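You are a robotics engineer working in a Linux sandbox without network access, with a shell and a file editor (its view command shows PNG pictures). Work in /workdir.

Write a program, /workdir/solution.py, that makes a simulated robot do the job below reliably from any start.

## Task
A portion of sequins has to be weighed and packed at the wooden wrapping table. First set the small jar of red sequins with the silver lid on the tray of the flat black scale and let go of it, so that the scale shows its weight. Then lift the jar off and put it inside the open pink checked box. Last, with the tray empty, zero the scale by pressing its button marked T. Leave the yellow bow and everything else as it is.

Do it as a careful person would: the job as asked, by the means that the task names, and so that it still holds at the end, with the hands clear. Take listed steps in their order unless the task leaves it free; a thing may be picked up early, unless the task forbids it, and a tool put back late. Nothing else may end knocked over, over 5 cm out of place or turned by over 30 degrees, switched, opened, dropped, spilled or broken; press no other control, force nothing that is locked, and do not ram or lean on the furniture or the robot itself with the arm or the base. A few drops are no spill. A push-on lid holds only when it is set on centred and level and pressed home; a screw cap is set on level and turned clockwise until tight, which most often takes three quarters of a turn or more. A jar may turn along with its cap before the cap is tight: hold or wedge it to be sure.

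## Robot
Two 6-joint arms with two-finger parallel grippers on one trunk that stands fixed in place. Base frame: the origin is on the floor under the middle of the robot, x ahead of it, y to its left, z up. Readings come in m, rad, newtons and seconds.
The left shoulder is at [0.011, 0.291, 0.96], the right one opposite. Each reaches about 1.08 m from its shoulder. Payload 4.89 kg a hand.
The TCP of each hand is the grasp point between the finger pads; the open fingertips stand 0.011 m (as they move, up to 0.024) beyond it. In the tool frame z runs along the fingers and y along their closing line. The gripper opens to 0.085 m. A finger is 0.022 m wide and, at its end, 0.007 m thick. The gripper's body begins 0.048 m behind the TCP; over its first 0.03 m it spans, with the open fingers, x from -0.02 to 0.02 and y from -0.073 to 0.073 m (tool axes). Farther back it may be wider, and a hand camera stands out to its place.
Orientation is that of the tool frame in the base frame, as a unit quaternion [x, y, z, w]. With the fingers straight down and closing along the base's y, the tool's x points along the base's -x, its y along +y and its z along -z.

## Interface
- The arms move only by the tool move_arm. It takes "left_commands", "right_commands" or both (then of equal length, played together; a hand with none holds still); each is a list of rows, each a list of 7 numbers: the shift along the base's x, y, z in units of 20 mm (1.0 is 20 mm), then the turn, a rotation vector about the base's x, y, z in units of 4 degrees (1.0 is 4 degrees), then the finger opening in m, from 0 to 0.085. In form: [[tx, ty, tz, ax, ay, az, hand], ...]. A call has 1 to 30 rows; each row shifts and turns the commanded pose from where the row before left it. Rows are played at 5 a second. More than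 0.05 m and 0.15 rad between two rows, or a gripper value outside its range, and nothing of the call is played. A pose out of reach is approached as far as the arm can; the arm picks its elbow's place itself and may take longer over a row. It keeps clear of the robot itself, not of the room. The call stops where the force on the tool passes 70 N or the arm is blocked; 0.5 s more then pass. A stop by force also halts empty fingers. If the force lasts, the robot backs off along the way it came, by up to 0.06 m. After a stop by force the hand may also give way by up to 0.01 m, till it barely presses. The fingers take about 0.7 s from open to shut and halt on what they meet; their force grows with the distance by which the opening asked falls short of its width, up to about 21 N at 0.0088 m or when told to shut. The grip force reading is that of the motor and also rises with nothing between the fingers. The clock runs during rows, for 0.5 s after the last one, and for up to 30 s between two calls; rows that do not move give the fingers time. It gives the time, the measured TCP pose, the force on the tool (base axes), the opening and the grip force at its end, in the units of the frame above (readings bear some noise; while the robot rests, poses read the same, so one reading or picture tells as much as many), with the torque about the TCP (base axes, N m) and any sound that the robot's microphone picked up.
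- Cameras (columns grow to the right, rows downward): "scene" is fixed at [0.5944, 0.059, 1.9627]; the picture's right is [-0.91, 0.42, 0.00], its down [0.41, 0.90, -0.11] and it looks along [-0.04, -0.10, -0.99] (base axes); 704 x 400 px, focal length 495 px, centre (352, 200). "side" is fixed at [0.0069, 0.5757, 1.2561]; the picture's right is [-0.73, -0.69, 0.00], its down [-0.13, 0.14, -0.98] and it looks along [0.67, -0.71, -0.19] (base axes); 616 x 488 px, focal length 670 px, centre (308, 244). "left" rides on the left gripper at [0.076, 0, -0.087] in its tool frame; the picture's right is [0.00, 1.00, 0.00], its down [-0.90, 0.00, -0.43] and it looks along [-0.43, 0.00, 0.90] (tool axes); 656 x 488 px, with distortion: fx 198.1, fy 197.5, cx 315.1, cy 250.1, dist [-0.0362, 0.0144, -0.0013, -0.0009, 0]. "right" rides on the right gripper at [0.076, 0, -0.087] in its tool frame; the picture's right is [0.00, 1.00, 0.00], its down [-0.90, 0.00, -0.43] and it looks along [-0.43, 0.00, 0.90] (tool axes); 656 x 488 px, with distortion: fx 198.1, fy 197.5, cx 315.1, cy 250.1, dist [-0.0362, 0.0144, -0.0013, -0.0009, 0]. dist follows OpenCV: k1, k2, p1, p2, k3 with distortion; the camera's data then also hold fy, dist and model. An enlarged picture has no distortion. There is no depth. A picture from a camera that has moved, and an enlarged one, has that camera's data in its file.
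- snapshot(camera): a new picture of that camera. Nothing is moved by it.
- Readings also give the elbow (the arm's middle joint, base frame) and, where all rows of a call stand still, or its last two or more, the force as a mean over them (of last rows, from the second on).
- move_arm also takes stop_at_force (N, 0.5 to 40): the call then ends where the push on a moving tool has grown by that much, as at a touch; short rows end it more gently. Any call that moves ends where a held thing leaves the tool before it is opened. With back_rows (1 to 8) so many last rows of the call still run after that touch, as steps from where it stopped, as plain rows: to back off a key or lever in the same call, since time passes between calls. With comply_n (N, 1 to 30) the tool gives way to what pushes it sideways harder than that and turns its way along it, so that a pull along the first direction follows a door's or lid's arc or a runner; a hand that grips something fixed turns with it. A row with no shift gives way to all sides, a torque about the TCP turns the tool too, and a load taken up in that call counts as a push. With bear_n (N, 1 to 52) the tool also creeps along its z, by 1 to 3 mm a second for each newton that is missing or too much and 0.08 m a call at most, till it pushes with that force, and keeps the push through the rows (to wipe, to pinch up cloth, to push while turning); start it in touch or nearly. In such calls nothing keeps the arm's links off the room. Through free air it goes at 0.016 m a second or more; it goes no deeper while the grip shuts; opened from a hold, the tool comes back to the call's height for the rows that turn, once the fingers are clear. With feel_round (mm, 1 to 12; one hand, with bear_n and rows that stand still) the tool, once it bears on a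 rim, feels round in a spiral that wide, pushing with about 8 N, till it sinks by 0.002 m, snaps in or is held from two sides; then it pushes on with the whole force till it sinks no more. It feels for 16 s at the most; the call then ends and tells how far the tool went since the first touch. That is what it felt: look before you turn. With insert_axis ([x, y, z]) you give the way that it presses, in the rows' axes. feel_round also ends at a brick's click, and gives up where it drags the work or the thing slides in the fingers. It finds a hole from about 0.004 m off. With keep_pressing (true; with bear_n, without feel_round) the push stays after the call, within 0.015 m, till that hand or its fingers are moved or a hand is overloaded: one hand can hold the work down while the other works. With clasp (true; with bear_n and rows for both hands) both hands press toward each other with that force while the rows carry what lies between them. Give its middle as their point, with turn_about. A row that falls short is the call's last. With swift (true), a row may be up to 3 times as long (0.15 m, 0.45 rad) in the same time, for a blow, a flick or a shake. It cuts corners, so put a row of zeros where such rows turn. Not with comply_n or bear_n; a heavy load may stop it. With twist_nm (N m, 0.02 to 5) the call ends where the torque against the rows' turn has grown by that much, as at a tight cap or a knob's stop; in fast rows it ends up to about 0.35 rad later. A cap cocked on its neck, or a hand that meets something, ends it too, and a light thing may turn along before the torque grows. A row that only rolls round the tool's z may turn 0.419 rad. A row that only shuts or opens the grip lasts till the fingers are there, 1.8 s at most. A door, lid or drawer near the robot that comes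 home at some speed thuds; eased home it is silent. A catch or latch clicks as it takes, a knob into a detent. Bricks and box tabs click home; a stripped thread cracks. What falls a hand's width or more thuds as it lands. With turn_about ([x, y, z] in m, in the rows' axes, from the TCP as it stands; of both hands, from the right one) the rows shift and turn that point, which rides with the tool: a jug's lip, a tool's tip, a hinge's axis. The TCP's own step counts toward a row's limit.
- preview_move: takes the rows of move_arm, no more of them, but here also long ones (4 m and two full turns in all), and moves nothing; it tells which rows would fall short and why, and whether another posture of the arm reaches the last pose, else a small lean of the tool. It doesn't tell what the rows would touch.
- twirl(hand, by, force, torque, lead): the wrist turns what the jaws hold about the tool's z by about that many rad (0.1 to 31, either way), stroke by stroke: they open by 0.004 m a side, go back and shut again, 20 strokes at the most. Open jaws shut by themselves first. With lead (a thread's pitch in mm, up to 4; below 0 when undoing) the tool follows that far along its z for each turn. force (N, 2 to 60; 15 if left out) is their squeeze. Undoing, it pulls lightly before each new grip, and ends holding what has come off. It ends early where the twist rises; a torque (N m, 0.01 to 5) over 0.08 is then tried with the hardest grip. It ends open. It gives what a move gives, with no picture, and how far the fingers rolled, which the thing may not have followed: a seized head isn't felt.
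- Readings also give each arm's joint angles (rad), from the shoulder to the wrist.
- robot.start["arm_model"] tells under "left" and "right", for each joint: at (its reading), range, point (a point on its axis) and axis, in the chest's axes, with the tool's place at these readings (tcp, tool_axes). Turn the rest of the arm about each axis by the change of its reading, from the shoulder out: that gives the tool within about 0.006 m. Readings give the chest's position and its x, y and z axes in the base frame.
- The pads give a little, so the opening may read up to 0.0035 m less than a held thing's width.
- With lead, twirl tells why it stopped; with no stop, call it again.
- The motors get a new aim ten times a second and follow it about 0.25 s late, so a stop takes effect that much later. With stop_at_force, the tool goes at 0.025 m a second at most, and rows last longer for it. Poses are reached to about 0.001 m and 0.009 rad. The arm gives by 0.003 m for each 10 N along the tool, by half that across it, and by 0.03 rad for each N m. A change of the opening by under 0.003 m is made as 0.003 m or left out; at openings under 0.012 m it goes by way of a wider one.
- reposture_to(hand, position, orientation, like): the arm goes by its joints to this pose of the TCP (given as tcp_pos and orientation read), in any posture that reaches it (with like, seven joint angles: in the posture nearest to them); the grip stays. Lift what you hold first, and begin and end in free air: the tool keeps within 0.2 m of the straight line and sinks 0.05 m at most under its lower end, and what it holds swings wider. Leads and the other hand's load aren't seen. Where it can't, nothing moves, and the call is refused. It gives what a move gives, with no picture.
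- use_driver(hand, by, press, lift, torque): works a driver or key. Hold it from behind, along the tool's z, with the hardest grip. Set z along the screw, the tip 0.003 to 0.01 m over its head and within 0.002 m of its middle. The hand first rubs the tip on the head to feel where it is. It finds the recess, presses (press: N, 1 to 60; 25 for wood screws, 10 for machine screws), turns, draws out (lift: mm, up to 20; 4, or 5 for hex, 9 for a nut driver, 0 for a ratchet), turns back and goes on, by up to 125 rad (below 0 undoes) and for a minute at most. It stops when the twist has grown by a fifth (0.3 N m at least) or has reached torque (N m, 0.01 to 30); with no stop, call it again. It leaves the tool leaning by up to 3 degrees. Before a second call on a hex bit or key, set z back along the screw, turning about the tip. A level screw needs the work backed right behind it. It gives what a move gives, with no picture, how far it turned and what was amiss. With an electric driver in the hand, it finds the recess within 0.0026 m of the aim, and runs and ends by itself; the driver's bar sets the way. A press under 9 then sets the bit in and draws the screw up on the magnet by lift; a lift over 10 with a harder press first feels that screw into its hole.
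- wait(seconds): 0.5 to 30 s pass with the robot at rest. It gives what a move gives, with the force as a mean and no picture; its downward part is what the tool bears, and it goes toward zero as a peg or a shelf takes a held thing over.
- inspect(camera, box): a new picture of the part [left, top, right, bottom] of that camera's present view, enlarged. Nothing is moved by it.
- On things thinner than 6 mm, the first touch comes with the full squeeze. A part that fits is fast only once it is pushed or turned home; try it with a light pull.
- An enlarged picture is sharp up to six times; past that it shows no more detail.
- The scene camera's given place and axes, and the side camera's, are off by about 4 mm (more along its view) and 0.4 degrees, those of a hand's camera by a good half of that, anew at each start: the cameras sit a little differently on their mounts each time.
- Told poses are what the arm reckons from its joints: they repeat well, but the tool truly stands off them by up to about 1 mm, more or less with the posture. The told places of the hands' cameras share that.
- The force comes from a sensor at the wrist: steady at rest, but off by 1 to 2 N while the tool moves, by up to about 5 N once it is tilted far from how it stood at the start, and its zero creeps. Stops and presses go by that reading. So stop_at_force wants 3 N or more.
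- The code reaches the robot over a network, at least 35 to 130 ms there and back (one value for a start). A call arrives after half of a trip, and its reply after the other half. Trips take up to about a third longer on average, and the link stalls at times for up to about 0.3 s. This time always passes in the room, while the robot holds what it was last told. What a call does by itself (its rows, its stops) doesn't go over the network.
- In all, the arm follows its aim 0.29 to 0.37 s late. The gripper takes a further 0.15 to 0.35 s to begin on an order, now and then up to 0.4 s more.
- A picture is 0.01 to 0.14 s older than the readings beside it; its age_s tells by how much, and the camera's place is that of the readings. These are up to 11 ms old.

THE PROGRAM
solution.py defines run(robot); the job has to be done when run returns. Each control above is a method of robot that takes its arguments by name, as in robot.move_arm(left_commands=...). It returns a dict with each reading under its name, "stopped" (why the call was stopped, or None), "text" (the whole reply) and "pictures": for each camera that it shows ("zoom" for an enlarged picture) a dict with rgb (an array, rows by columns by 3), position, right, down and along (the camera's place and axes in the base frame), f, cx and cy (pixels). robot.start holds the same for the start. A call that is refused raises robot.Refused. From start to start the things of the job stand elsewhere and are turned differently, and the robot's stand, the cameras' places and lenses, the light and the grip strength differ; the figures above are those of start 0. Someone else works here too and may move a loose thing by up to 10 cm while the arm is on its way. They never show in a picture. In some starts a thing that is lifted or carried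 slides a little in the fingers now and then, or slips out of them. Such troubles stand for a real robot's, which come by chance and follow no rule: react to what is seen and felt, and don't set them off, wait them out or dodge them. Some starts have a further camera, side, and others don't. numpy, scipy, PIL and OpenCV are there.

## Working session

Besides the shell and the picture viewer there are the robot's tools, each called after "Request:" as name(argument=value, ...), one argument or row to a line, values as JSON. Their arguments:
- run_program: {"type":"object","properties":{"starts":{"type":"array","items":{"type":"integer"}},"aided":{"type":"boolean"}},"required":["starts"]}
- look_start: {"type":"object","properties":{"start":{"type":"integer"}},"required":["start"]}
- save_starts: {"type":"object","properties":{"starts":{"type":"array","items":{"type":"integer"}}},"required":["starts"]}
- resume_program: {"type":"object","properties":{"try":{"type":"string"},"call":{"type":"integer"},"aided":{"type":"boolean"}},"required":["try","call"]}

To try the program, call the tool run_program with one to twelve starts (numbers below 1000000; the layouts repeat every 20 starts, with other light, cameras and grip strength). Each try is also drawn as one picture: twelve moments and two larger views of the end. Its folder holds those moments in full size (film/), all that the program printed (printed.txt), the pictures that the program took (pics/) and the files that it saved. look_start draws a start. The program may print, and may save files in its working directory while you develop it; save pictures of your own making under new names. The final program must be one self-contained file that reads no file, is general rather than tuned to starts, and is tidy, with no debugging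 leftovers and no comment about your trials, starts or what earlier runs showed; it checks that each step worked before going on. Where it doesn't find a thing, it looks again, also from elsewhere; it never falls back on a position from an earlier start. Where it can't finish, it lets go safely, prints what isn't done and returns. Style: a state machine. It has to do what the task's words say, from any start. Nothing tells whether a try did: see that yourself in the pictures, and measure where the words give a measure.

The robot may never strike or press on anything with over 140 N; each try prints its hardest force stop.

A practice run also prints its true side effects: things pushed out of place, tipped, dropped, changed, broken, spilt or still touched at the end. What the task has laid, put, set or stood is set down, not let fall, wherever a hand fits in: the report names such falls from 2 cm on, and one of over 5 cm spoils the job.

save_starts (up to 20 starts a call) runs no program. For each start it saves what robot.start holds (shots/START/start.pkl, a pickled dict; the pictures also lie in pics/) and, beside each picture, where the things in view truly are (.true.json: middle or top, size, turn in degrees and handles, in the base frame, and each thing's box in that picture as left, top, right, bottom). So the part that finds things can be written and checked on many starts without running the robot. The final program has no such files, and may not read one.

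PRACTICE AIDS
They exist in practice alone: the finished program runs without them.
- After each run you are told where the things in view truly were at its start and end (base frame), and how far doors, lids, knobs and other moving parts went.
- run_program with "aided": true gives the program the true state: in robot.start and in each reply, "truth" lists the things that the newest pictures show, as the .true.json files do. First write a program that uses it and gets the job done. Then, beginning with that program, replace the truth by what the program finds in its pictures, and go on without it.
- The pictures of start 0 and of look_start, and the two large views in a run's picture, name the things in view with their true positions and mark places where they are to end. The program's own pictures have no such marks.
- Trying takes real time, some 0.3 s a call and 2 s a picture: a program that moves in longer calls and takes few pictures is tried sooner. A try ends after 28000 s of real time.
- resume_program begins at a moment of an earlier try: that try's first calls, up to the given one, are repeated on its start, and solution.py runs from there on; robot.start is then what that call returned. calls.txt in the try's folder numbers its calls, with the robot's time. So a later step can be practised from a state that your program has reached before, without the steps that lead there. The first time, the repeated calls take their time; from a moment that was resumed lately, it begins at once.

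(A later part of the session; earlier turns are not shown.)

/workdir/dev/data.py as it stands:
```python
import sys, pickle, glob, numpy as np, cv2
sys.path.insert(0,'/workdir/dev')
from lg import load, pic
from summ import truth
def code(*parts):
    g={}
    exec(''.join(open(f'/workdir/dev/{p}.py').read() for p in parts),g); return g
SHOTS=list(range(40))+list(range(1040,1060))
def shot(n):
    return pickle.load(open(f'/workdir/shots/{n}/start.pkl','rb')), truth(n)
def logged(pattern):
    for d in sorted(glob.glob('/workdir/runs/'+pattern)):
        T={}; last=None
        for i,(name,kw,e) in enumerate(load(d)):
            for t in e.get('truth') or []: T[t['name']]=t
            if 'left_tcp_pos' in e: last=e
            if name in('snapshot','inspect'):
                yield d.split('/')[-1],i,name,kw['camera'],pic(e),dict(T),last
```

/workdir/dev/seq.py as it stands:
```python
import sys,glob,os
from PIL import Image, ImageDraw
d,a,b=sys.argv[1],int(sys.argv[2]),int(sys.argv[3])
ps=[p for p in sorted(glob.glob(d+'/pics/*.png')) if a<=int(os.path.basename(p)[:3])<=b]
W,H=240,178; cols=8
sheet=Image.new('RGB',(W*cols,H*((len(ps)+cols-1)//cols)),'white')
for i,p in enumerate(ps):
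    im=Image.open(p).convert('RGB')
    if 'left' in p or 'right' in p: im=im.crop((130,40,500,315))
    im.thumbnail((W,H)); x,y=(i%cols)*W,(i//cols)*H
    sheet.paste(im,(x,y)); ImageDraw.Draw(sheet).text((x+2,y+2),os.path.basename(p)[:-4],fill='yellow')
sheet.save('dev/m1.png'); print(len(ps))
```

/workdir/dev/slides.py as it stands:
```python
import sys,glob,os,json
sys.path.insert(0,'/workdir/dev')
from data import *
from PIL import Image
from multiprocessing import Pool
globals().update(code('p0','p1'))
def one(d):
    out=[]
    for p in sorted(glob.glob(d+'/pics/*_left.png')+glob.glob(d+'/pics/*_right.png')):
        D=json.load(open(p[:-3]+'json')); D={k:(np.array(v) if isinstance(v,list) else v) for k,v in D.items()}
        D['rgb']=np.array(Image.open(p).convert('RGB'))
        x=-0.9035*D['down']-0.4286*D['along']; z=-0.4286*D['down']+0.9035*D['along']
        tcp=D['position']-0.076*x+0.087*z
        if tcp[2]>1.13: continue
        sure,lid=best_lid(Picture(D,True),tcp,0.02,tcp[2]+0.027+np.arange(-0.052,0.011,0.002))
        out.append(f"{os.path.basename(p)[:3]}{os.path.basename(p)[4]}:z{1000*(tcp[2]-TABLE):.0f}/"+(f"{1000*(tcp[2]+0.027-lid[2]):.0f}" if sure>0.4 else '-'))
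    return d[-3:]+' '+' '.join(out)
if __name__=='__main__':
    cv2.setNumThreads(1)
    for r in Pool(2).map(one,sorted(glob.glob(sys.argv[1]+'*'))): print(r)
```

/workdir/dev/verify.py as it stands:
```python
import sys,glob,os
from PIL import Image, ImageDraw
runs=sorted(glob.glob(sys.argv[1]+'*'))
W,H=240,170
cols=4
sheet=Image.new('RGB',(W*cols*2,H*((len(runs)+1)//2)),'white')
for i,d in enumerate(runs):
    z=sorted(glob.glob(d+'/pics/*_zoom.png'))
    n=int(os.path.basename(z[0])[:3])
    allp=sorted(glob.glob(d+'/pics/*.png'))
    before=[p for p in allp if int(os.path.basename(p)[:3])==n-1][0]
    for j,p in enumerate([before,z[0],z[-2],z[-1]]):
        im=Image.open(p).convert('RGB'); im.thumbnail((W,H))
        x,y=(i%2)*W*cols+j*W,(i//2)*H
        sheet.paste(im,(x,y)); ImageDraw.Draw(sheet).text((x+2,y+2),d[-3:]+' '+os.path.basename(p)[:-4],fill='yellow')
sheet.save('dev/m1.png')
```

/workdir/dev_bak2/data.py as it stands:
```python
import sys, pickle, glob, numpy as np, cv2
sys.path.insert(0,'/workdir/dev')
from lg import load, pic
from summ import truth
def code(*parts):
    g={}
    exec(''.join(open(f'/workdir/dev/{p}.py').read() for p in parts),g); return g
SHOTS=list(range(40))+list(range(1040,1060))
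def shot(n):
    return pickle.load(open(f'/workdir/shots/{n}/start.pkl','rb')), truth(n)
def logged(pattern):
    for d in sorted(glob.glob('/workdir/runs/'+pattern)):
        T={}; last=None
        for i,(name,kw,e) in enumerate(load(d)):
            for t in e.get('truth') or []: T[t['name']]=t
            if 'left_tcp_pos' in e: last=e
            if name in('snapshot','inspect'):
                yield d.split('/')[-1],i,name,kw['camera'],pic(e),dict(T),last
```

View /workdir/dev/m1.png

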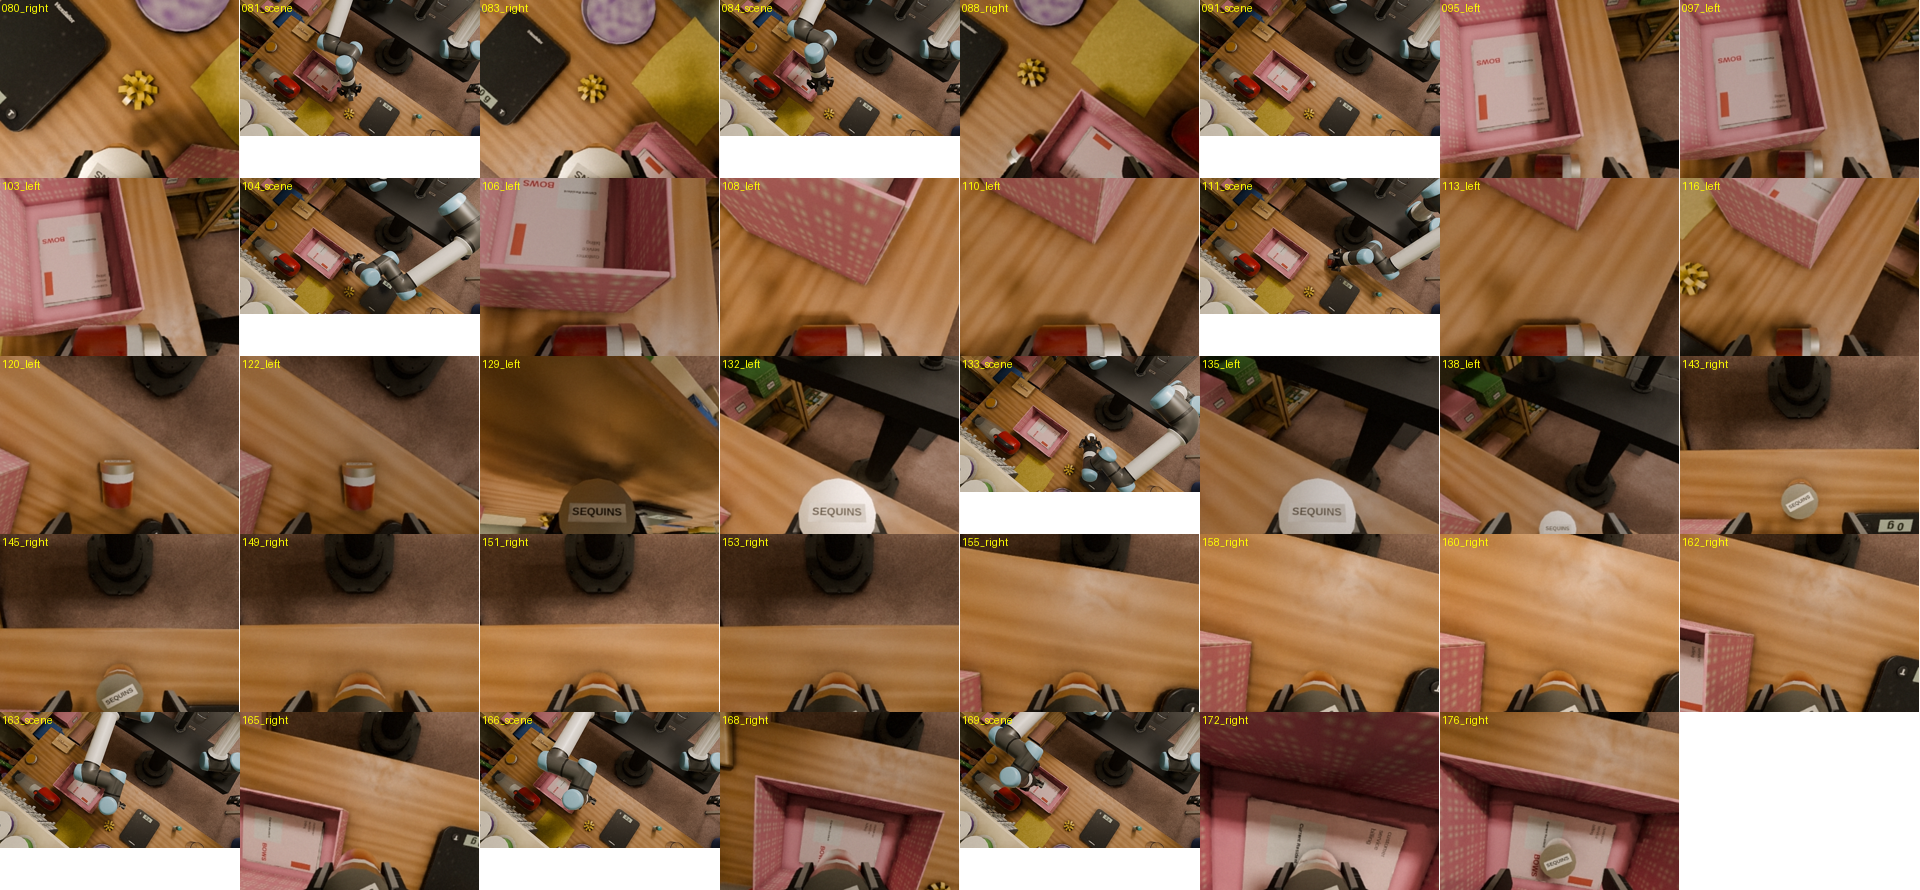

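Request:
run_program(
  starts=[310,311,312,313,314,315,316,317,318,319],
  aided=false,
)

```text
start 310: the program ran to its end; ended at 143 s after 117 calls; force stops 0; side effects: none; picture: runs/021_start310/film.png
truly, at the start (base frame, m): sequin jar middle [0.593, 0.027, 0.912], turned 6.0 degrees; postal scale pan top [0.768, 0.22, 0.898], turned -90.0 degrees; bow box middle [0.626, -0.28, 0.935], turned 9.0 degrees; postal scale tare button middle [0.664, 0.165, 0.899], slid to -0.0 (shut 0.0, open 0.002)
truly, at the end (base frame, m): sequin jar middle [0.647, -0.272, 0.923], turned 115.0 degrees; postal scale pan top [0.768, 0.22, 0.898], turned -90.0 degrees; bow box middle [0.626, -0.28, 0.935], turned 9.0 degrees; postal scale tare button middle [0.664, 0.165, 0.899], slid to -0.0 (shut 0.0, open 0.002); glue stick middle [0.61, 0.39, 0.928], turned 90.0 degrees; wooden plaque middle [0.58, -0.55, 0.889], turned 90.0 degrees; lid middle [0.63, 0.65, 0.979], turned 90.0 degrees; brush glass middle [0.65, 0.53, 0.926], turned 90.0 degrees; paste jar middle [0.63, 0.65, 0.931], turned 90.0 degrees; envelope middle [0.627, -0.283, 0.889], turned 7.0 degrees; envelope middle [0.63, -0.278, 0.885], turned 9.0 degrees; paint bottle middle [0.404, -0.857, 1.249], turned 179.0 degrees; paint bottle middle [0.463, -0.852, 1.249], turned 179.0 degrees; paint bottle middle [0.518, -0.861, 1.249], turned -173.0 degrees
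truly, parts that move: postal scale tare button slides from 0 (shut) to 2 (open) mm: -0 at the start, -0 to 1.6 on the way, -0 at the end; spare keys drawer slides from 0 (shut) to 105 (open) mm: 0 at the start, 0 to 0 on the way, 0 at the end; rivets drawer slides from 0 (shut) to 105 (open) mm: 0 at the start, 0 to 0 on the way, 0 at the end; pegs drawer slides from 0 (shut) to 105 (open) mm: 0 at the start, 0 to 0 on the way, 0 at the end; clips drawer slides from 0 (shut) to 105 (open) mm: 0 at the start, 0 to 0 on the way, 0 at the end; staples drawer slides from 0 (shut) to 105 (open) mm: 0 at the start, 0 to 0 on the way, 0 at the end; dowels drawer slides from 0 (shut) to 105 (open) mm: 0 at the start, 0 to 0 on the way, 0 at the end; chains drawer slides from 0 (shut) to 105 (open) mm: -0 at the start, -0 to -0 on the way, -0 at the end
Jar weighed and packed, scale zeroed.

start 311: the program ran to its end; ended at 111 s after 94 calls; force stops 0; side effects: none; picture: runs/021_start311/film.png
truly, at the start (base frame, m): sequin jar middle [0.587, 0.132, 0.912], turned 25.0 degrees; postal scale pan top [0.768, 0.27, 0.898], turned -90.0 degrees; bow box middle [0.67, -0.179, 0.935], turned 159.0 degrees; postal scale tare button middle [0.664, 0.215, 0.899], slid to -0.0 (shut 0.0, open 0.002); envelope middle [0.671, -0.176, 0.889], turned 158.0 degrees; envelope middle [0.666, -0.179, 0.885], turned 160.0 degrees
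truly, at the end (base frame, m): sequin jar middle [0.668, -0.175, 0.923], turned 156.0 degrees; postal scale pan top [0.768, 0.27, 0.898], turned -90.0 degrees; bow box middle [0.67, -0.179, 0.935], turned 159.0 degrees; postal scale tare button middle [0.664, 0.215, 0.899], slid to -0.0 (shut 0.0, open 0.002); glue stick middle [0.61, 0.44, 0.928], turned 90.0 degrees; wooden plaque middle [0.58, -0.5, 0.889], turned 90.0 degrees; paint bottle middle [0.464, -0.802, 1.249], turned 179.0 degrees; brush glass middle [0.65, 0.58, 0.926], turned 90.0 degrees; paint bottle middle [0.304, -0.811, 1.249], turned 174.0 degrees; lid middle [0.63, 0.7, 0.979], turned 90.0 degrees; paint bottle middle [0.518, -0.811, 1.249], turned -173.0 degrees; paint bottle middle [0.252, -0.804, 1.249], turned 179.0 degrees; paint bottle middle [0.207, -0.807, 1.249], turned 174.0 degrees; paste jar middle [0.63, 0.7, 0.931], turned 90.0 degrees; paint bottle middle [0.624, -0.808, 1.249], turned 173.0 degrees; bead jar middle [0.34, -0.892, 1.232], turned -175.0 degrees
truly, parts that move: postal scale tare button slides from 0 (shut) to 2 (open) mm: -0 at the start, -0 to 1.6 on the way, -0 at the end; spare keys drawer slides from 0 (shut) to 105 (open) mm: 0 at the start, 0 to 0 on the way, 0 at the end; pegs drawer slides from 0 (shut) to 105 (open) mm: 0 at the start, 0 to 0 on the way, 0 at the end; staples drawer slides from 0 (shut) to 105 (open) mm: 0 at the start, 0 to 0 on the way, 0 at the end; dowels drawer slides from 0 (shut) to 105 (open) mm: 0 at the start, 0 to 0 on the way, 0 at the end; chains drawer slides from 0 (shut) to 105 (open) mm: -0 at the start, -0 to -0 on the way, -0 at the end; corks drawer slides from 0 (shut) to 105 (open) mm: 0 at the start, 0 to 0 on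 the way, 0 at the end; screw eyes drawer slides from 0 (shut) to 105 (open) mm: 0 at the start, 0 to 0 on the way, 0 at the end
Jar weighed and packed, scale zeroed.

start 312: the program ran to its end; ended at 148 s after 125 calls; force stops 0; side effects: none; picture: runs/021_start312/film.png
truly, at the start (base frame, m): sequin jar middle [0.62, 0.058, 0.912], turned 172.0 degrees; postal scale pan top [0.768, 0.22, 0.898], turned -90.0 degrees; bow box middle [0.69, -0.117, 0.935], turned -83.0 degrees; postal scale tare button middle [0.664, 0.165, 0.899], slid to -0.0 (shut 0.0, open 0.002); glue stick middle [0.61, 0.39, 0.928], turned 90.0 degrees; postal scale middle [0.75, 0.22, 0.889], turned -90.0 degrees
truly, at the end (base frame, m): sequin jar middle [0.694, -0.138, 0.923], turned -74.0 degrees; postal scale pan top [0.768, 0.22, 0.898], turned -90.0 degrees; bow box middle [0.69, -0.117, 0.935], turned -82.0 degrees; postal scale tare button middle [0.664, 0.165, 0.899], slid to -0.0 (shut 0.0, open 0.002); glue stick middle [0.61, 0.39, 0.928], turned 90.0 degrees; wooden plaque middle [0.58, -0.55, 0.889], turned 90.0 degrees; lid middle [0.63, 0.65, 0.979], turned 90.0 degrees; brush glass middle [0.65, 0.53, 0.926], turned 90.0 degrees; paste jar middle [0.63, 0.65, 0.931], turned 90.0 degrees; paint bottle middle [0.404, -0.857, 1.249], turned 179.0 degrees; paint bottle middle [0.463, -0.852, 1.249], turned 179.0 degrees; paint bottle middle [0.518, -0.861, 1.249], turned -173.0 degrees; paint bottle middle [0.252, -0.854, 1.249], turned 179.0 degrees
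truly, parts that move: postal scale tare button slides from 0 (shut) to 2 (open) mm: -0 at the start, -0 to 1.7 on the way, -0 at the end; spare keys drawer slides from 0 (shut) to 105 (open) mm: 0 at the start, 0 to 0 on the way, 0 at the end; rivets drawer slides from 0 (shut) to 105 (open) mm: 0 at the start, 0 to 0 on the way, 0 at the end; pegs drawer slides from 0 (shut) to 105 (open) mm: 0 at the start, 0 to 0 on the way, 0 at the end; clips drawer slides from 0 (shut) to 105 (open) mm: 0 at the start, 0 to 0 on the way, 0 at the end; dowels drawer slides from 0 (shut) to 105 (open) mm: 0 at the start, 0 to 0 on the way, 0 at the end; springs drawer slides from 0 (shut) to 105 (open) mm: -0 at the start, -0 to -0 on the way, -0 at the end; bulbs drawer slides from 0 (shut) to 105 (open) mm: 0 at the start, 0 to 0 on the way, 0 at the end
Jar weighed and packed, scale zeroed.

start 313: the program ran to its end; ended at 151 s after 122 calls; force stops 0; side effects: none; picture: runs/021_start313/film.png
truly, at the start (base frame, m): sequin jar middle [0.749, 0.003, 0.912], turned -97.0 degrees; postal scale pan top [0.768, 0.22, 0.898], turned -90.0 degrees; bow box middle [0.681, -0.29, 0.935], turned 105.0 degrees; postal scale tare button middle [0.664, 0.165, 0.899], slid to -0.0 (shut 0.0, open 0.002); glue stick middle [0.61, 0.39, 0.928], turned 90.0 degrees; postal scale middle [0.75, 0.22, 0.889], turned -90.0 degrees
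truly, at the end (base frame, m): sequin jar middle [0.678, -0.26, 0.923], turned -104.0 degrees; postal scale pan top [0.768, 0.22, 0.898], turned -90.0 degrees; bow box middle [0.681, -0.29, 0.935], turned 105.0 degrees; postal scale tare button middle [0.664, 0.165, 0.899], slid to -0.0 (shut 0.0, open 0.002); glue stick middle [0.61, 0.39, 0.928], turned 90.0 degrees; wooden plaque middle [0.58, -0.55, 0.889], turned 90.0 degrees; brush glass middle [0.65, 0.53, 0.926], turned 90.0 degrees; paint bottle middle [0.404, -0.857, 1.249], turned 179.0 degrees; paint bottle middle [0.463, -0.852, 1.249], turned 179.0 degrees; paint bottle middle [0.304, -0.861, 1.249], turned 174.0 degrees; paint bottle middle [0.518, -0.861, 1.249], turned -173.0 degrees; envelope middle [0.684, -0.289, 0.889], turned 104.0 degrees; envelope middle [0.679, -0.286, 0.885], turned 105.0 degrees; paint bottle middle [0.252, -0.854, 1.249], turned 179.0 degrees
truly, parts that move: postal scale tare button slides from 0 (shut) to 2 (open) mm: -0 at the start, -0 to 1.5 on the way, -0 at the end; spare keys drawer slides from 0 (shut) to 105 (open) mm: 0 at the start, 0 to 0 on the way, 0 at the end; staples drawer slides from 0 (shut) to 105 (open) mm: 0 at the start, 0 to 0 on the way, 0 at the end; rivets drawer slides from 0 (shut) to 105 (open) mm: 0 at the start, 0 to 0 on the way, 0 at the end; clips drawer slides from 0 (shut) to 105 (open) mm: 0 at the start, 0 to 0 on the way, 0 at the end; screw eyes drawer slides from 0 (shut) to 105 (open) mm: 0 at the start, 0 to 0 on the way, 0 at the end; pegs drawer slides from 0 (shut) to 105 (open) mm: 0 at the start, 0 to 0 on the way, 0 at the end; dowels drawer slides from 0 (shut) to 105 (open) mm: 0 at the start, 0 to 0 on the way,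 0 at the end
Jar weighed and packed, scale zeroed.

start 314: the program ran to its end; ended at 119 s after 101 calls; force stops 0; side effects: none; picture: runs/021_start314/film.png
truly, at the start (base frame, m): sequin jar middle [0.571, 0.109, 0.912], turned -14.0 degrees; postal scale pan top [0.768, 0.27, 0.898], turned -90.0 degrees; bow box middle [0.749, -0.226, 0.935], turned -174.0 degrees; postal scale tare button middle [0.664, 0.215, 0.899], slid to -0.0 (shut 0.0, open 0.002); glue stick middle [0.61, 0.44, 0.928], turned 90.0 degrees
truly, at the end (base frame, m): sequin jar middle [0.777, -0.227, 0.923], turned -34.0 degrees; postal scale pan top [0.768, 0.27, 0.898], turned -90.0 degrees; bow box middle [0.749, -0.226, 0.935], turned -173.0 degrees; postal scale tare button middle [0.664, 0.215, 0.899], slid to -0.0 (shut 0.0, open 0.002); glue stick middle [0.61, 0.44, 0.928], turned 90.0 degrees; wooden plaque middle [0.58, -0.5, 0.889], turned 90.0 degrees; brush glass middle [0.65, 0.58, 0.926], turned 90.0 degrees; lid middle [0.63, 0.7, 0.979], turned 90.0 degrees; paste jar middle [0.63, 0.7, 0.931], turned 90.0 degrees
truly, parts that move: postal scale tare button slides from 0 (shut) to 2 (open) mm: -0 at the start, -0 to 1.7 on the way, -0 at the end; spare keys drawer slides from 0 (shut) to 105 (open) mm: 0 at the start, 0 to 0 on the way, 0 at the end; rivets drawer slides from 0 (shut) to 105 (open) mm: 0 at the start, 0 to 0 on the way, 0 at the end; pegs drawer slides from 0 (shut) to 105 (open) mm: 0 at the start, 0 to 0 on the way, 0 at the end; staples drawer slides from 0 (shut) to 105 (open) mm: 0 at the start, 0 to 0 on the way, 0 at the end; clips drawer slides from 0 (shut) to 105 (open) mm: 0 at the start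, 0 to 0 on the way, 0 at the end; dowels drawer slides from 0 (shut) to 105 (open) mm: 0 at the start, 0 to 0 on the way, 0 at the end; chains drawer slides from 0 (shut) to 105 (open) mm: -0 at the start, -0 to -0 on the way, -0 at the end
Jar weighed and packed, scale zeroed.

start 315: the program ran to its end; ended at 134 s after 108 calls; force stops 0; side effects: none; picture: runs/021_start315/film.png
truly, at the start (base frame, m): sequin jar middle [0.587, 0.015, 0.912], turned -159.0 degrees; postal scale pan top [0.768, 0.22, 0.898], turned -90.0 degrees; bow box middle [0.708, -0.147, 0.935], turned 91.0 degrees; postal scale tare button middle [0.664, 0.165, 0.899], slid to -0.0 (shut 0.0, open 0.002); glue stick middle [0.61, 0.39, 0.928], turned 90.0 degrees; brush glass middle [0.65, 0.53, 0.926], turned 90.0 degrees; postal scale middle [0.75, 0.22, 0.889], turned -90.0 degrees
truly, at the end (base frame, m): sequin jar middle [0.708, -0.141, 0.923], turned 38.0 degrees; postal scale pan top [0.768, 0.22, 0.898], turned -90.0 degrees; bow box middle [0.708, -0.147, 0.935], turned 91.0 degrees; postal scale tare button middle [0.664, 0.165, 0.899], slid to -0.0 (shut 0.0, open 0.002); glue stick middle [0.61, 0.39, 0.928], turned 90.0 degrees; wooden plaque middle [0.58, -0.55, 0.889], turned 90.0 degrees; lid middle [0.63, 0.65, 0.979], turned 90.0 degrees; brush glass middle [0.65, 0.53, 0.926], turned 90.0 degrees; paste jar middle [0.63, 0.65, 0.931], turned 90.0 degrees; paint bottle middle [0.404, -0.857, 1.249], turned 179.0 degrees; paint bottle middle [0.463, -0.852, 1.249], turned 179.0 degrees; paint bottle middle [0.518, -0.861, 1.249], turned -173.0 degrees
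truly, parts that move: postal scale tare button slides from 0 (shut) to 2 (open) mm: -0 at the start, -0 to 1.6 on the way, -0 at the end; spare keys drawer slides from 0 (shut) to 105 (open) mm: 0 at the start, 0 to 0 on the way, 0 at the end; rivets drawer slides from 0 (shut) to 105 (open) mm: 0 at the start, 0 to 0 on the way, 0 at the end; pegs drawer slides from 0 (shut) to 105 (open) mm: 0 at the start, 0 to 0 on the way, 0 at the end; clips drawer slides from 0 (shut) to 105 (open) mm: 0 at the start, 0 to 0 on the way, 0 at the end; dowels drawer slides from 0 (shut) to 105 (open) mm: 0 at the start, 0 to 0 on the way, 0 at the end; chains drawer slides from 0 (shut) to 105 (open) mm: -0 at the start, -0 to -0 on the way, -0 at the end; bumpers drawer slides from 0 (shut) to 105 (open) mm: 0 at the start, 0 to 0 on the way, 0 at the end
Jar weighed and packed, scale zeroed.

start 316: the program ran to its end; ended at 130 s after 100 calls; force stops 0; side effects: none; picture: runs/021_start316/film.png
truly, at the start (base frame, m): sequin jar middle [0.78, -0.06, 0.912], turned 155.0 degrees; postal scale pan top [0.768, 0.22, 0.898], turned -90.0 degrees; bow box middle [0.727, -0.305, 0.935], turned 17.0 degrees; postal scale tare button middle [0.664, 0.165, 0.899], slid to -0.0 (shut 0.0, open 0.002); envelope middle [0.728, -0.308, 0.889], turned 16.0 degrees; envelope middle [0.731, -0.303, 0.885], turned 18.0 degrees; glue stick middle [0.61, 0.39, 0.928], turned 90.0 degrees
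truly, at the end (base frame, m): sequin jar middle [0.747, -0.294, 0.923], turned 132.0 degrees; postal scale pan top [0.768, 0.22, 0.898], turned -90.0 degrees; bow box middle [0.727, -0.305, 0.935], turned 17.0 degrees; postal scale tare button middle [0.664, 0.165, 0.899], slid to -0.0 (shut 0.0, open 0.002); glue stick middle [0.61, 0.39, 0.928], turned 90.0 degrees; wooden plaque middle [0.58, -0.55, 0.889], turned 90.0 degrees; lid middle [0.63, 0.65, 0.979], turned 90.0 degrees; brush glass middle [0.65, 0.53, 0.926], turned 90.0 degrees; paste jar middle [0.63, 0.65, 0.931], turned 90.0 degrees
truly, parts that move: postal scale tare button slides from 0 (shut) to 2 (open) mm: -0 at the start, -0 to 1.4 on the way, -0 at the end; spare keys drawer slides from 0 (shut) to 105 (open) mm: 0 at the start, 0 to 0 on the way, 0 at the end; staples drawer slides from 0 (shut) to 105 (open) mm: 0 at the start, 0 to 0 on the way, 0 at the end; hearts drawer slides from 0 (shut) to 105 (open) mm: -0 at the start, -0 to -0 on the way, -0 at the end; pom poms drawer slides from 0 (shut) to 105 (open) mm: 0 at the start, 0 to 0 on the way, 0 at the end; screw eyes drawer slides from 0 (shut) to 105 (open) mm: 0 at the start, 0 to 0 on the way, 0 at the end; rivets drawer slides from 0 (shut) to 105 (open) mm: 0 at the start, 0 to 0 on the way, 0 at the end; clips drawer slides from 0 (shut) to 105 (open) mm: 0 at the start, 0 to 0 on the way, 0 at the end
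Jar weighed and packed, scale zeroed.

start 317: the program ran to its end; ended at 120 s after 95 calls; force stops 0; side effects: none; picture: runs/021_start317/film.png
truly, at the start (base frame, m): sequin jar middle [0.661, 0.026, 0.912], turned 63.0 degrees; postal scale pan top [0.768, 0.17, 0.898], turned -90.0 degrees; bow box middle [0.734, -0.235, 0.935], turned 169.0 degrees; postal scale tare button middle [0.664, 0.115, 0.899], slid to -0.0 (shut 0.0, open 0.002); glue stick middle [0.61, 0.34, 0.928], turned 90.0 degrees; postal scale middle [0.75, 0.17, 0.889], turned -90.0 degrees
truly, at the end (base frame, m): sequin jar middle [0.761, -0.242, 0.923], turned 22.0 degrees; postal scale pan top [0.768, 0.17, 0.898], turned -90.0 degrees; bow box middle [0.734, -0.235, 0.935], turned 169.0 degrees; postal scale tare button middle [0.664, 0.115, 0.899], slid to -0.0 (shut 0.0, open 0.002); lid middle [0.63, 0.6, 0.979], turned 90.0 degrees; glue stick middle [0.61, 0.34, 0.928], turned 90.0 degrees; brush glass middle [0.65, 0.48, 0.926], turned 90.0 degrees; wooden plaque middle [0.58, -0.6, 0.889], turned 90.0 degrees; paste jar middle [0.63, 0.6, 0.931], turned 90.0 degrees
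truly, parts that move: postal scale tare button slides from 0 (shut) to 2 (open) mm: -0 at the start, -0 to 1.6 on the way, -0 at the end; rivets drawer slides from 0 (shut) to 105 (open) mm: 0 at the start, 0 to 0 on the way, 0 at the end; spare keys drawer slides from 0 (shut) to 105 (open) mm: 0 at the start, 0 to 0 on the way, 0 at the end; clips drawer slides from 0 (shut) to 105 (open) mm: 0 at the start, 0 to 0 on the way, 0 at the end; staples drawer slides from 0 (shut) to 105 (open) mm: 0 at the start, 0 to 0 on the way, 0 at the end; pegs drawer slides from 0 (shut) to 105 (open) mm: 0 at the start, 0 to 0 on the way, 0 at the end; chains drawer slides from 0 (shut) to 105 (open) mm: -0 at the start, -0 to -0 on the way, -0 at the end; bumpers drawer slides from 0 (shut) to 105 (open) mm: 0 at the start, 0 to 0 on the way, 0 at the end
Jar weighed and packed, scale zeroed.

start 318: the program ran to its end; ended at 144 s after 117 calls; force stops 0; side effects: none; picture: runs/021_start318/film.png
truly, at the start (base frame, m): sequin jar middle [0.577, 0.114, 0.912], turned -71.0 degrees; postal scale pan top [0.768, 0.22, 0.898], turned -90.0 degrees; bow box middle [0.679, -0.222, 0.935], turned -151.0 degrees; postal scale tare button middle [0.664, 0.165, 0.899], slid to -0.0 (shut 0.0, open 0.002); glue stick middle [0.61, 0.39, 0.928], turned 90.0 degrees; brush glass middle [0.65, 0.53, 0.926], turned 90.0 degrees
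truly, at the end (base frame, m): sequin jar middle [0.704, -0.211, 0.923], turned -84.0 degrees; postal scale pan top [0.768, 0.22, 0.898], turned -90.0 degrees; bow box middle [0.679, -0.222, 0.935], turned -151.0 degrees; postal scale tare button middle [0.664, 0.165, 0.899], slid to -0.0 (shut 0.0, open 0.002); glue stick middle [0.61, 0.39, 0.928], turned 90.0 degrees; wooden plaque middle [0.58, -0.55, 0.889], turned 90.0 degrees; brush glass middle [0.65, 0.53, 0.926], turned 90.0 degrees; paint bottle middle [0.404, -0.857, 1.249], turned 179.0 degrees; paint bottle middle [0.463, -0.852, 1.249], turned 179.0 degrees; paint bottle middle [0.304, -0.861, 1.249], turned 174.0 degrees; paint bottle middle [0.518, -0.861, 1.249], turned -173.0 degrees; paint bottle middle [0.252, -0.854, 1.249], turned 179.0 degrees
truly, parts that move: postal scale tare button slides from 0 (shut) to 2 (open) mm: -0 at the start, -0 to 1.6 on the way, -0 at the end; bumpers drawer slides from 0 (shut) to 105 (open) mm: 0 at the start, 0 to 0 on the way, 0 at the end; corks drawer slides from 0 (shut) to 105 (open) mm: 0 at the start, 0 to 0 on the way, 0 at the end; springs drawer slides from 0 (shut) to 105 (open) mm: -0 at the start, -0 to -0 on the way, -0 at the end; bulbs drawer slides from 0 (shut) to 105 (open) mm: 0 at the start, 0 to 0 on the way, 0 at the end; cable ties drawer slides from 0 (shut) to 105 (open) mm: 0 at the start, 0 to 0 on the way, 0 at the end; anchors drawer slides from 0 (shut) to 105 (open) mm: -0 at the start, -0 to -0 on the way, -0 at the end; chains drawer slides from 0 (shut) to 105 (open) mm: -0 at the start, -0 to -0 on the way, -0 at the end
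Jar weighed and packed, scale zeroed.

start 319: the program ran to its end; ended at 111 s after 93 calls; force stops 0; side effects: none; picture: runs/021_start319/film.png
truly, at the start (base frame, m): sequin jar middle [0.623, 0.064, 0.912], turned -122.0 degrees; postal scale pan top [0.768, 0.22, 0.898], turned -90.0 degrees; bow box middle [0.631, -0.139, 0.935], turned -9.0 degrees; postal scale tare button middle [0.664, 0.165, 0.899], slid to -0.0 (shut 0.0, open 0.002); glue stick middle [0.61, 0.39, 0.928], turned 90.0 degrees; envelope middle [0.631, -0.142, 0.889], turned -10.0 degrees; envelope middle [0.635, -0.138, 0.885], turned -8.0 degrees; postal scale middle [0.75, 0.22, 0.889], turned -90.0 degrees
truly, at the end (base frame, m): sequin jar middle [0.632, -0.139, 0.923], turned 91.0 degrees; postal scale pan top [0.768, 0.22, 0.898], turned -90.0 degrees; bow box middle [0.631, -0.139, 0.935], turned -9.0 degrees; postal scale tare button middle [0.664, 0.165, 0.899], slid to -0.0 (shut 0.0, open 0.002); glue stick middle [0.61, 0.39, 0.928], turned 90.0 degrees; wooden plaque middle [0.58, -0.55, 0.889], turned 90.0 degrees; lid middle [0.63, 0.65, 0.979], turned 90.0 degrees; brush glass middle [0.65, 0.53, 0.926], turned 90.0 degrees; paste jar middle [0.63, 0.65, 0.931], turned 90.0 degrees; paint bottle middle [0.404, -0.857, 1.249], turned 179.0 degrees; paint bottle middle [0.463, -0.852, 1.249], turned 179.0 degrees; paint bottle middle [0.304, -0.861, 1.249], turned 174.0 degrees; paint bottle middle [0.518, -0.861, 1.249], turned -173.0 degrees
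truly, parts that move: postal scale tare button slides from 0 (shut) to 2 (open) mm: -0 at the start, -0 to 1.7 on the way, -0 at the end; spare keys drawer slides from 0 (shut) to 105 (open) mm: 0 at the start, 0 to 0 on the way, 0 at the end; rivets drawer slides from 0 (shut) to 105 (open) mm: 0 at the start, 0 to 0 on the way, 0 at the end; pegs drawer slides from 0 (shut) to 105 (open) mm: 0 at the start, 0 to 0 on the way, 0 at the end; clips drawer slides from 0 (shut) to 105 (open) mm: 0 at the start, 0 to 0 on the way, 0 at the end; chains drawer slides from 0 (shut) to 105 (open) mm: -0 at the start, -0 to -0 on the way, -0 at the end; bumpers drawer slides from 0 (shut) to 105 (open) mm: 0 at the start, 0 to 0 on the way, 0 at the end; corks drawer slides from 0 (shut) to 105 (open) mm: 0 at the start, 0 to 0 on the way, 0 at the end
Jar weighed and packed, scale zeroed.
```

```bash
cd /workdir; python3 dev/verify.py runs/021_; python3 dev/slides.py runs/021_ | sed 's/[0-9][0-9][0-9]\([lr]\):z/\1/g'; cmp solution.py dev/clean_v3.py && echo same
```

```text
310 l127/- l87/50 l37/0 l37/0 l48/0 l50/12 l50/14 l126/- l127/- l86/48 l36/0 l37/0 l49/0 l49/0 l66/0 l67/0 l67/0 l67/0 l67/0 l54/0 l145/- l145/- l144/- l105/46 l54/-2 l55/0 l66/0 l67/0 l67/0 l67/0 l67/2 l66/0 l67/0 l92/0 l139/0 l196/0 l197/0 l48/0 l137/- l134/- l105/- l123/-
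311 l127/- l87/50 l37/0 l37/0 l49/0 l48/0 l49/0 l49/0 l66/0 l67/0 l67/0 l67/0 l55/0 l145/- l145/- l144/- l105/50 l54/0 l54/0 l67/0 l67/0 l67/0 l67/2 l67/0 l68/0 l66/0 l198/-2 l196/0 l47/0 l137/- l135/- l104/- l123/-
312 l127/- l86/44 l37/-4 l37/-2 l48/-2 l50/-2 l66/-2 l68/-2 l67/-2 l67/-2 l67/-2 l55/-2 l145/- l145/- l145/- l104/44 l55/-4 l55/-4 l66/-4 l68/-4 l67/-4 l67/-4 l67/-2 l67/-4 l137/- l126/- l87/46 l37/-4 l37/-4 l49/8 l49/10 l127/- l127/- l88/48 l37/-2 l37/-2 l49/-2 l131/-2 l197/-4 l196/-2 l48/-2 l138/- l135/- l104/- l123/-
313 l126/- l127/- l126/- l87/52 l37/2 l37/2 l49/2 l49/16 l49/16 l127/- l126/- l87/52 l37/4 l38/4 l49/4 l67/4 l67/4 l67/4 l67/4 l67/4 l56/4 l145/- l145/- r145/- r106/48 r55/0 r55/0 r68/0 r68/-2 r68/-2 r68/0 r68/0 r67/0 r68/0 r94/0 r139/0 r198/0 r198/0 r49/-2 r139/- l135/- l104/- l124/-
314 l126/- l87/44 l36/-4 l37/-4 l49/-4 l49/-4 l48/-4 l49/-4 l67/-4 l67/-4 l67/-4 l67/-4 l67/-4 l55/-4 l144/- l144/- r145/- r105/50 r55/2 r55/0 r68/2 r68/2 r69/2 r67/2 r67/2 r68/2 r83/2 r130/2 r198/2 r197/2 r48/2 r138/- l134/- l103/- l123/-
315 l126/- l87/46 l37/-4 l37/-2 l49/-2 l50/10 l50/10 l127/- l127/- l87/46 l37/-4 l37/-2 l49/-2 l49/-2 l67/-2 l66/-2 l68/-2 l66/-2 l67/-2 l55/-2 l145/- l145/- l145/- l105/44 l55/-4 l55/-4 l66/-4 l67/-6 l66/-4 l68/-4 l67/-4 l66/-6 l197/-8 l197/-2 l51/-2 l138/- l135/- l103/- l123/-
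316 l126/- l87/48 l36/-2 l37/-2 l49/-2 l48/-2 l49/-2 l66/0 l67/-2 l66/-2 l66/-2 l67/-2 l55/-2 l145/- l145/- r145/- r106/46 r55/-4 r56/-4 r68/-2 r67/-2 r68/-2 r67/-2 r68/-2 r68/-2 r76/-4 r117/-4 r198/-2 r197/-2 r48/-2 r138/- l134/- l104/- l123/-
317 l127/- l127/- l86/40 l36/-8 l37/-8 l49/-8 l48/-8 l67/-8 l67/-8 l67/-8 l67/-8 l55/-8 l145/- l145/- r146/- r106/52 r55/2 r56/2 r67/2 r67/2 r69/2 r67/2 r67/4 r91/4 r135/4 r198/2 r198/4 r48/4 r138/- r134/- r105/- r124/-
318 l126/- l87/50 l37/0 l37/0 l49/12 l63/12 l62/12 l49/12 l127/- l127/- l87/50 l37/-2 l37/0 l49/0 l67/0 l67/-2 l67/0 l67/0 l67/0 l67/0 l55/0 l145/- l145/- r145/- r105/50 r55/2 r56/2 r66/2 r68/2 r68/2 r68/2 r68/2 r67/0 r104/2 r148/2 r197/2 r197/8 r53/6 r138/- l133/- l104/- l123/-
319 l127/- l87/50 l37/2 l38/2 l48/2 l48/2 l49/2 l67/2 l67/2 l66/2 l66/2 l56/2 l145/- l145/- l146/- l105/50 l56/2 l56/2 l67/2 l67/2 l67/4 l67/2 l67/2 l112/2 l197/2 l197/4 l50/4 l138/- l134/- l104/- l124/-
same
```

View /workdir/dev/m1.png

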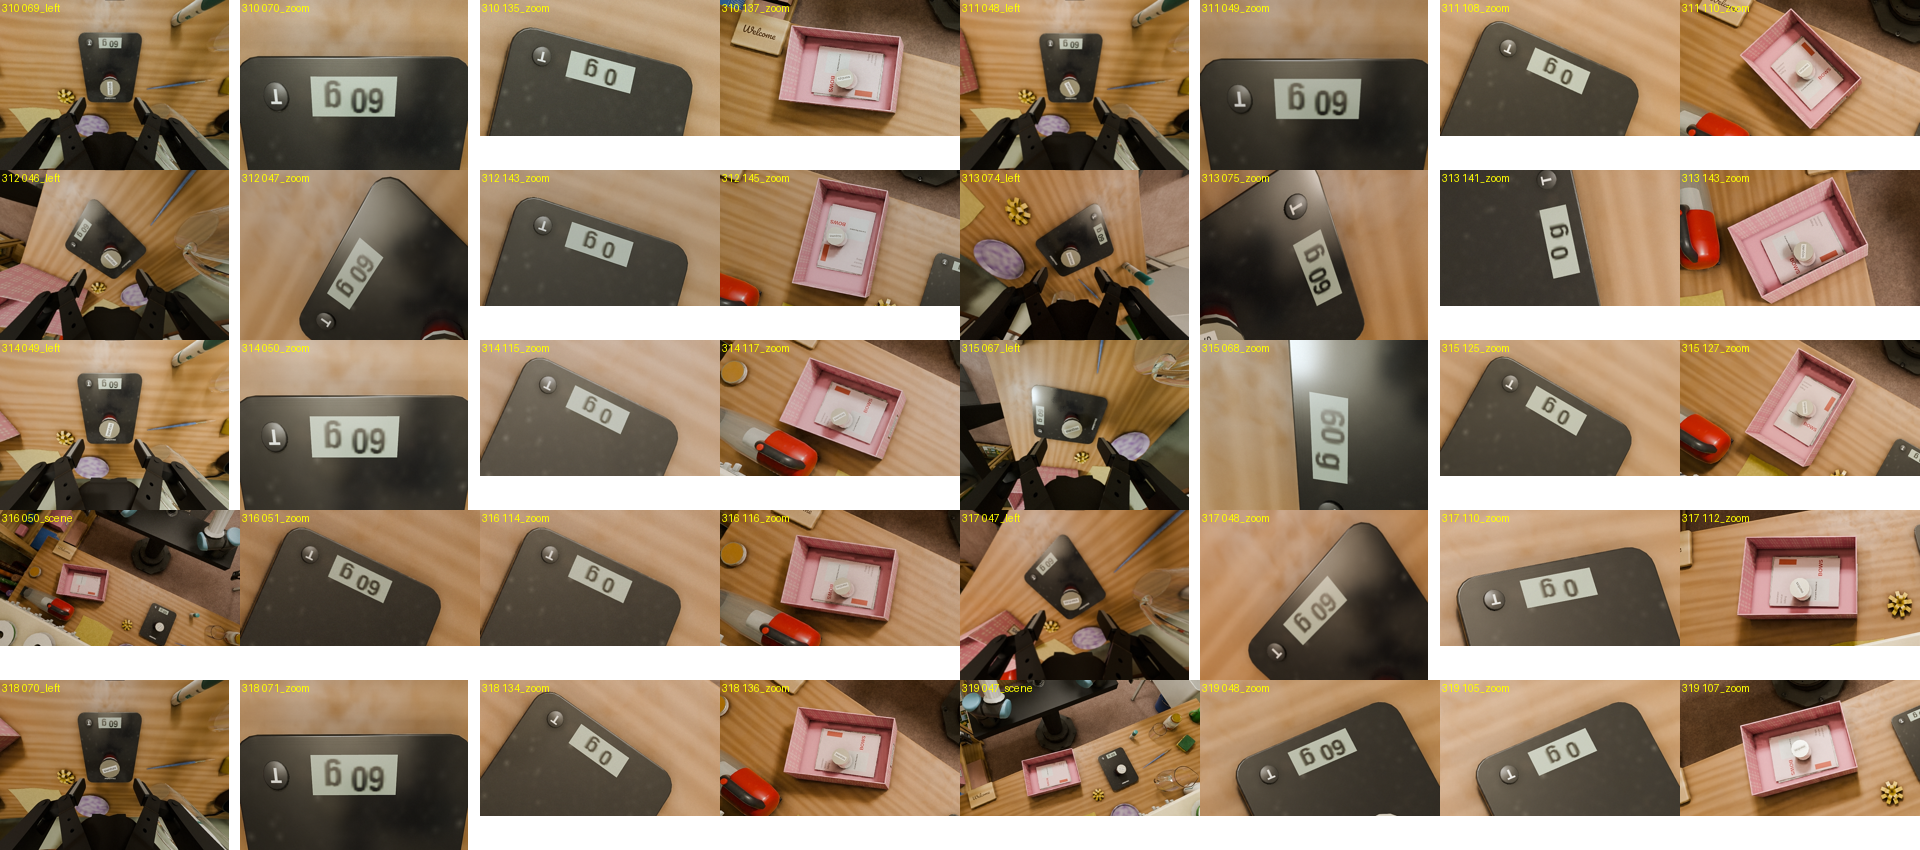

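```bash
cd /workdir; python3 dev/seq.py runs/021_start312 66 96
```

```text
10
```

View /workdir/dev/m1.png

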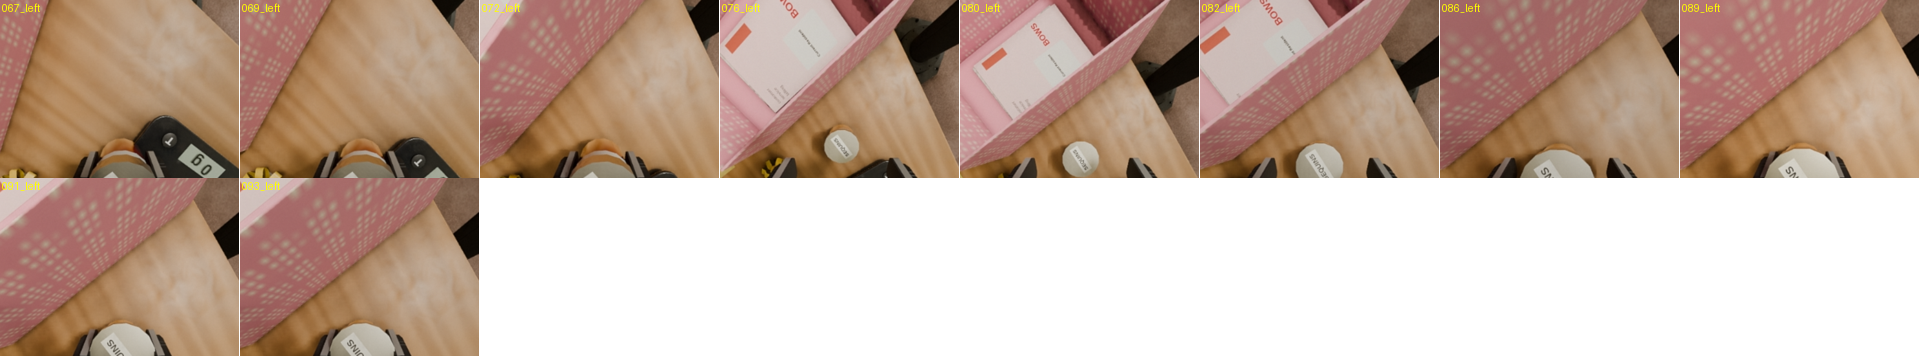

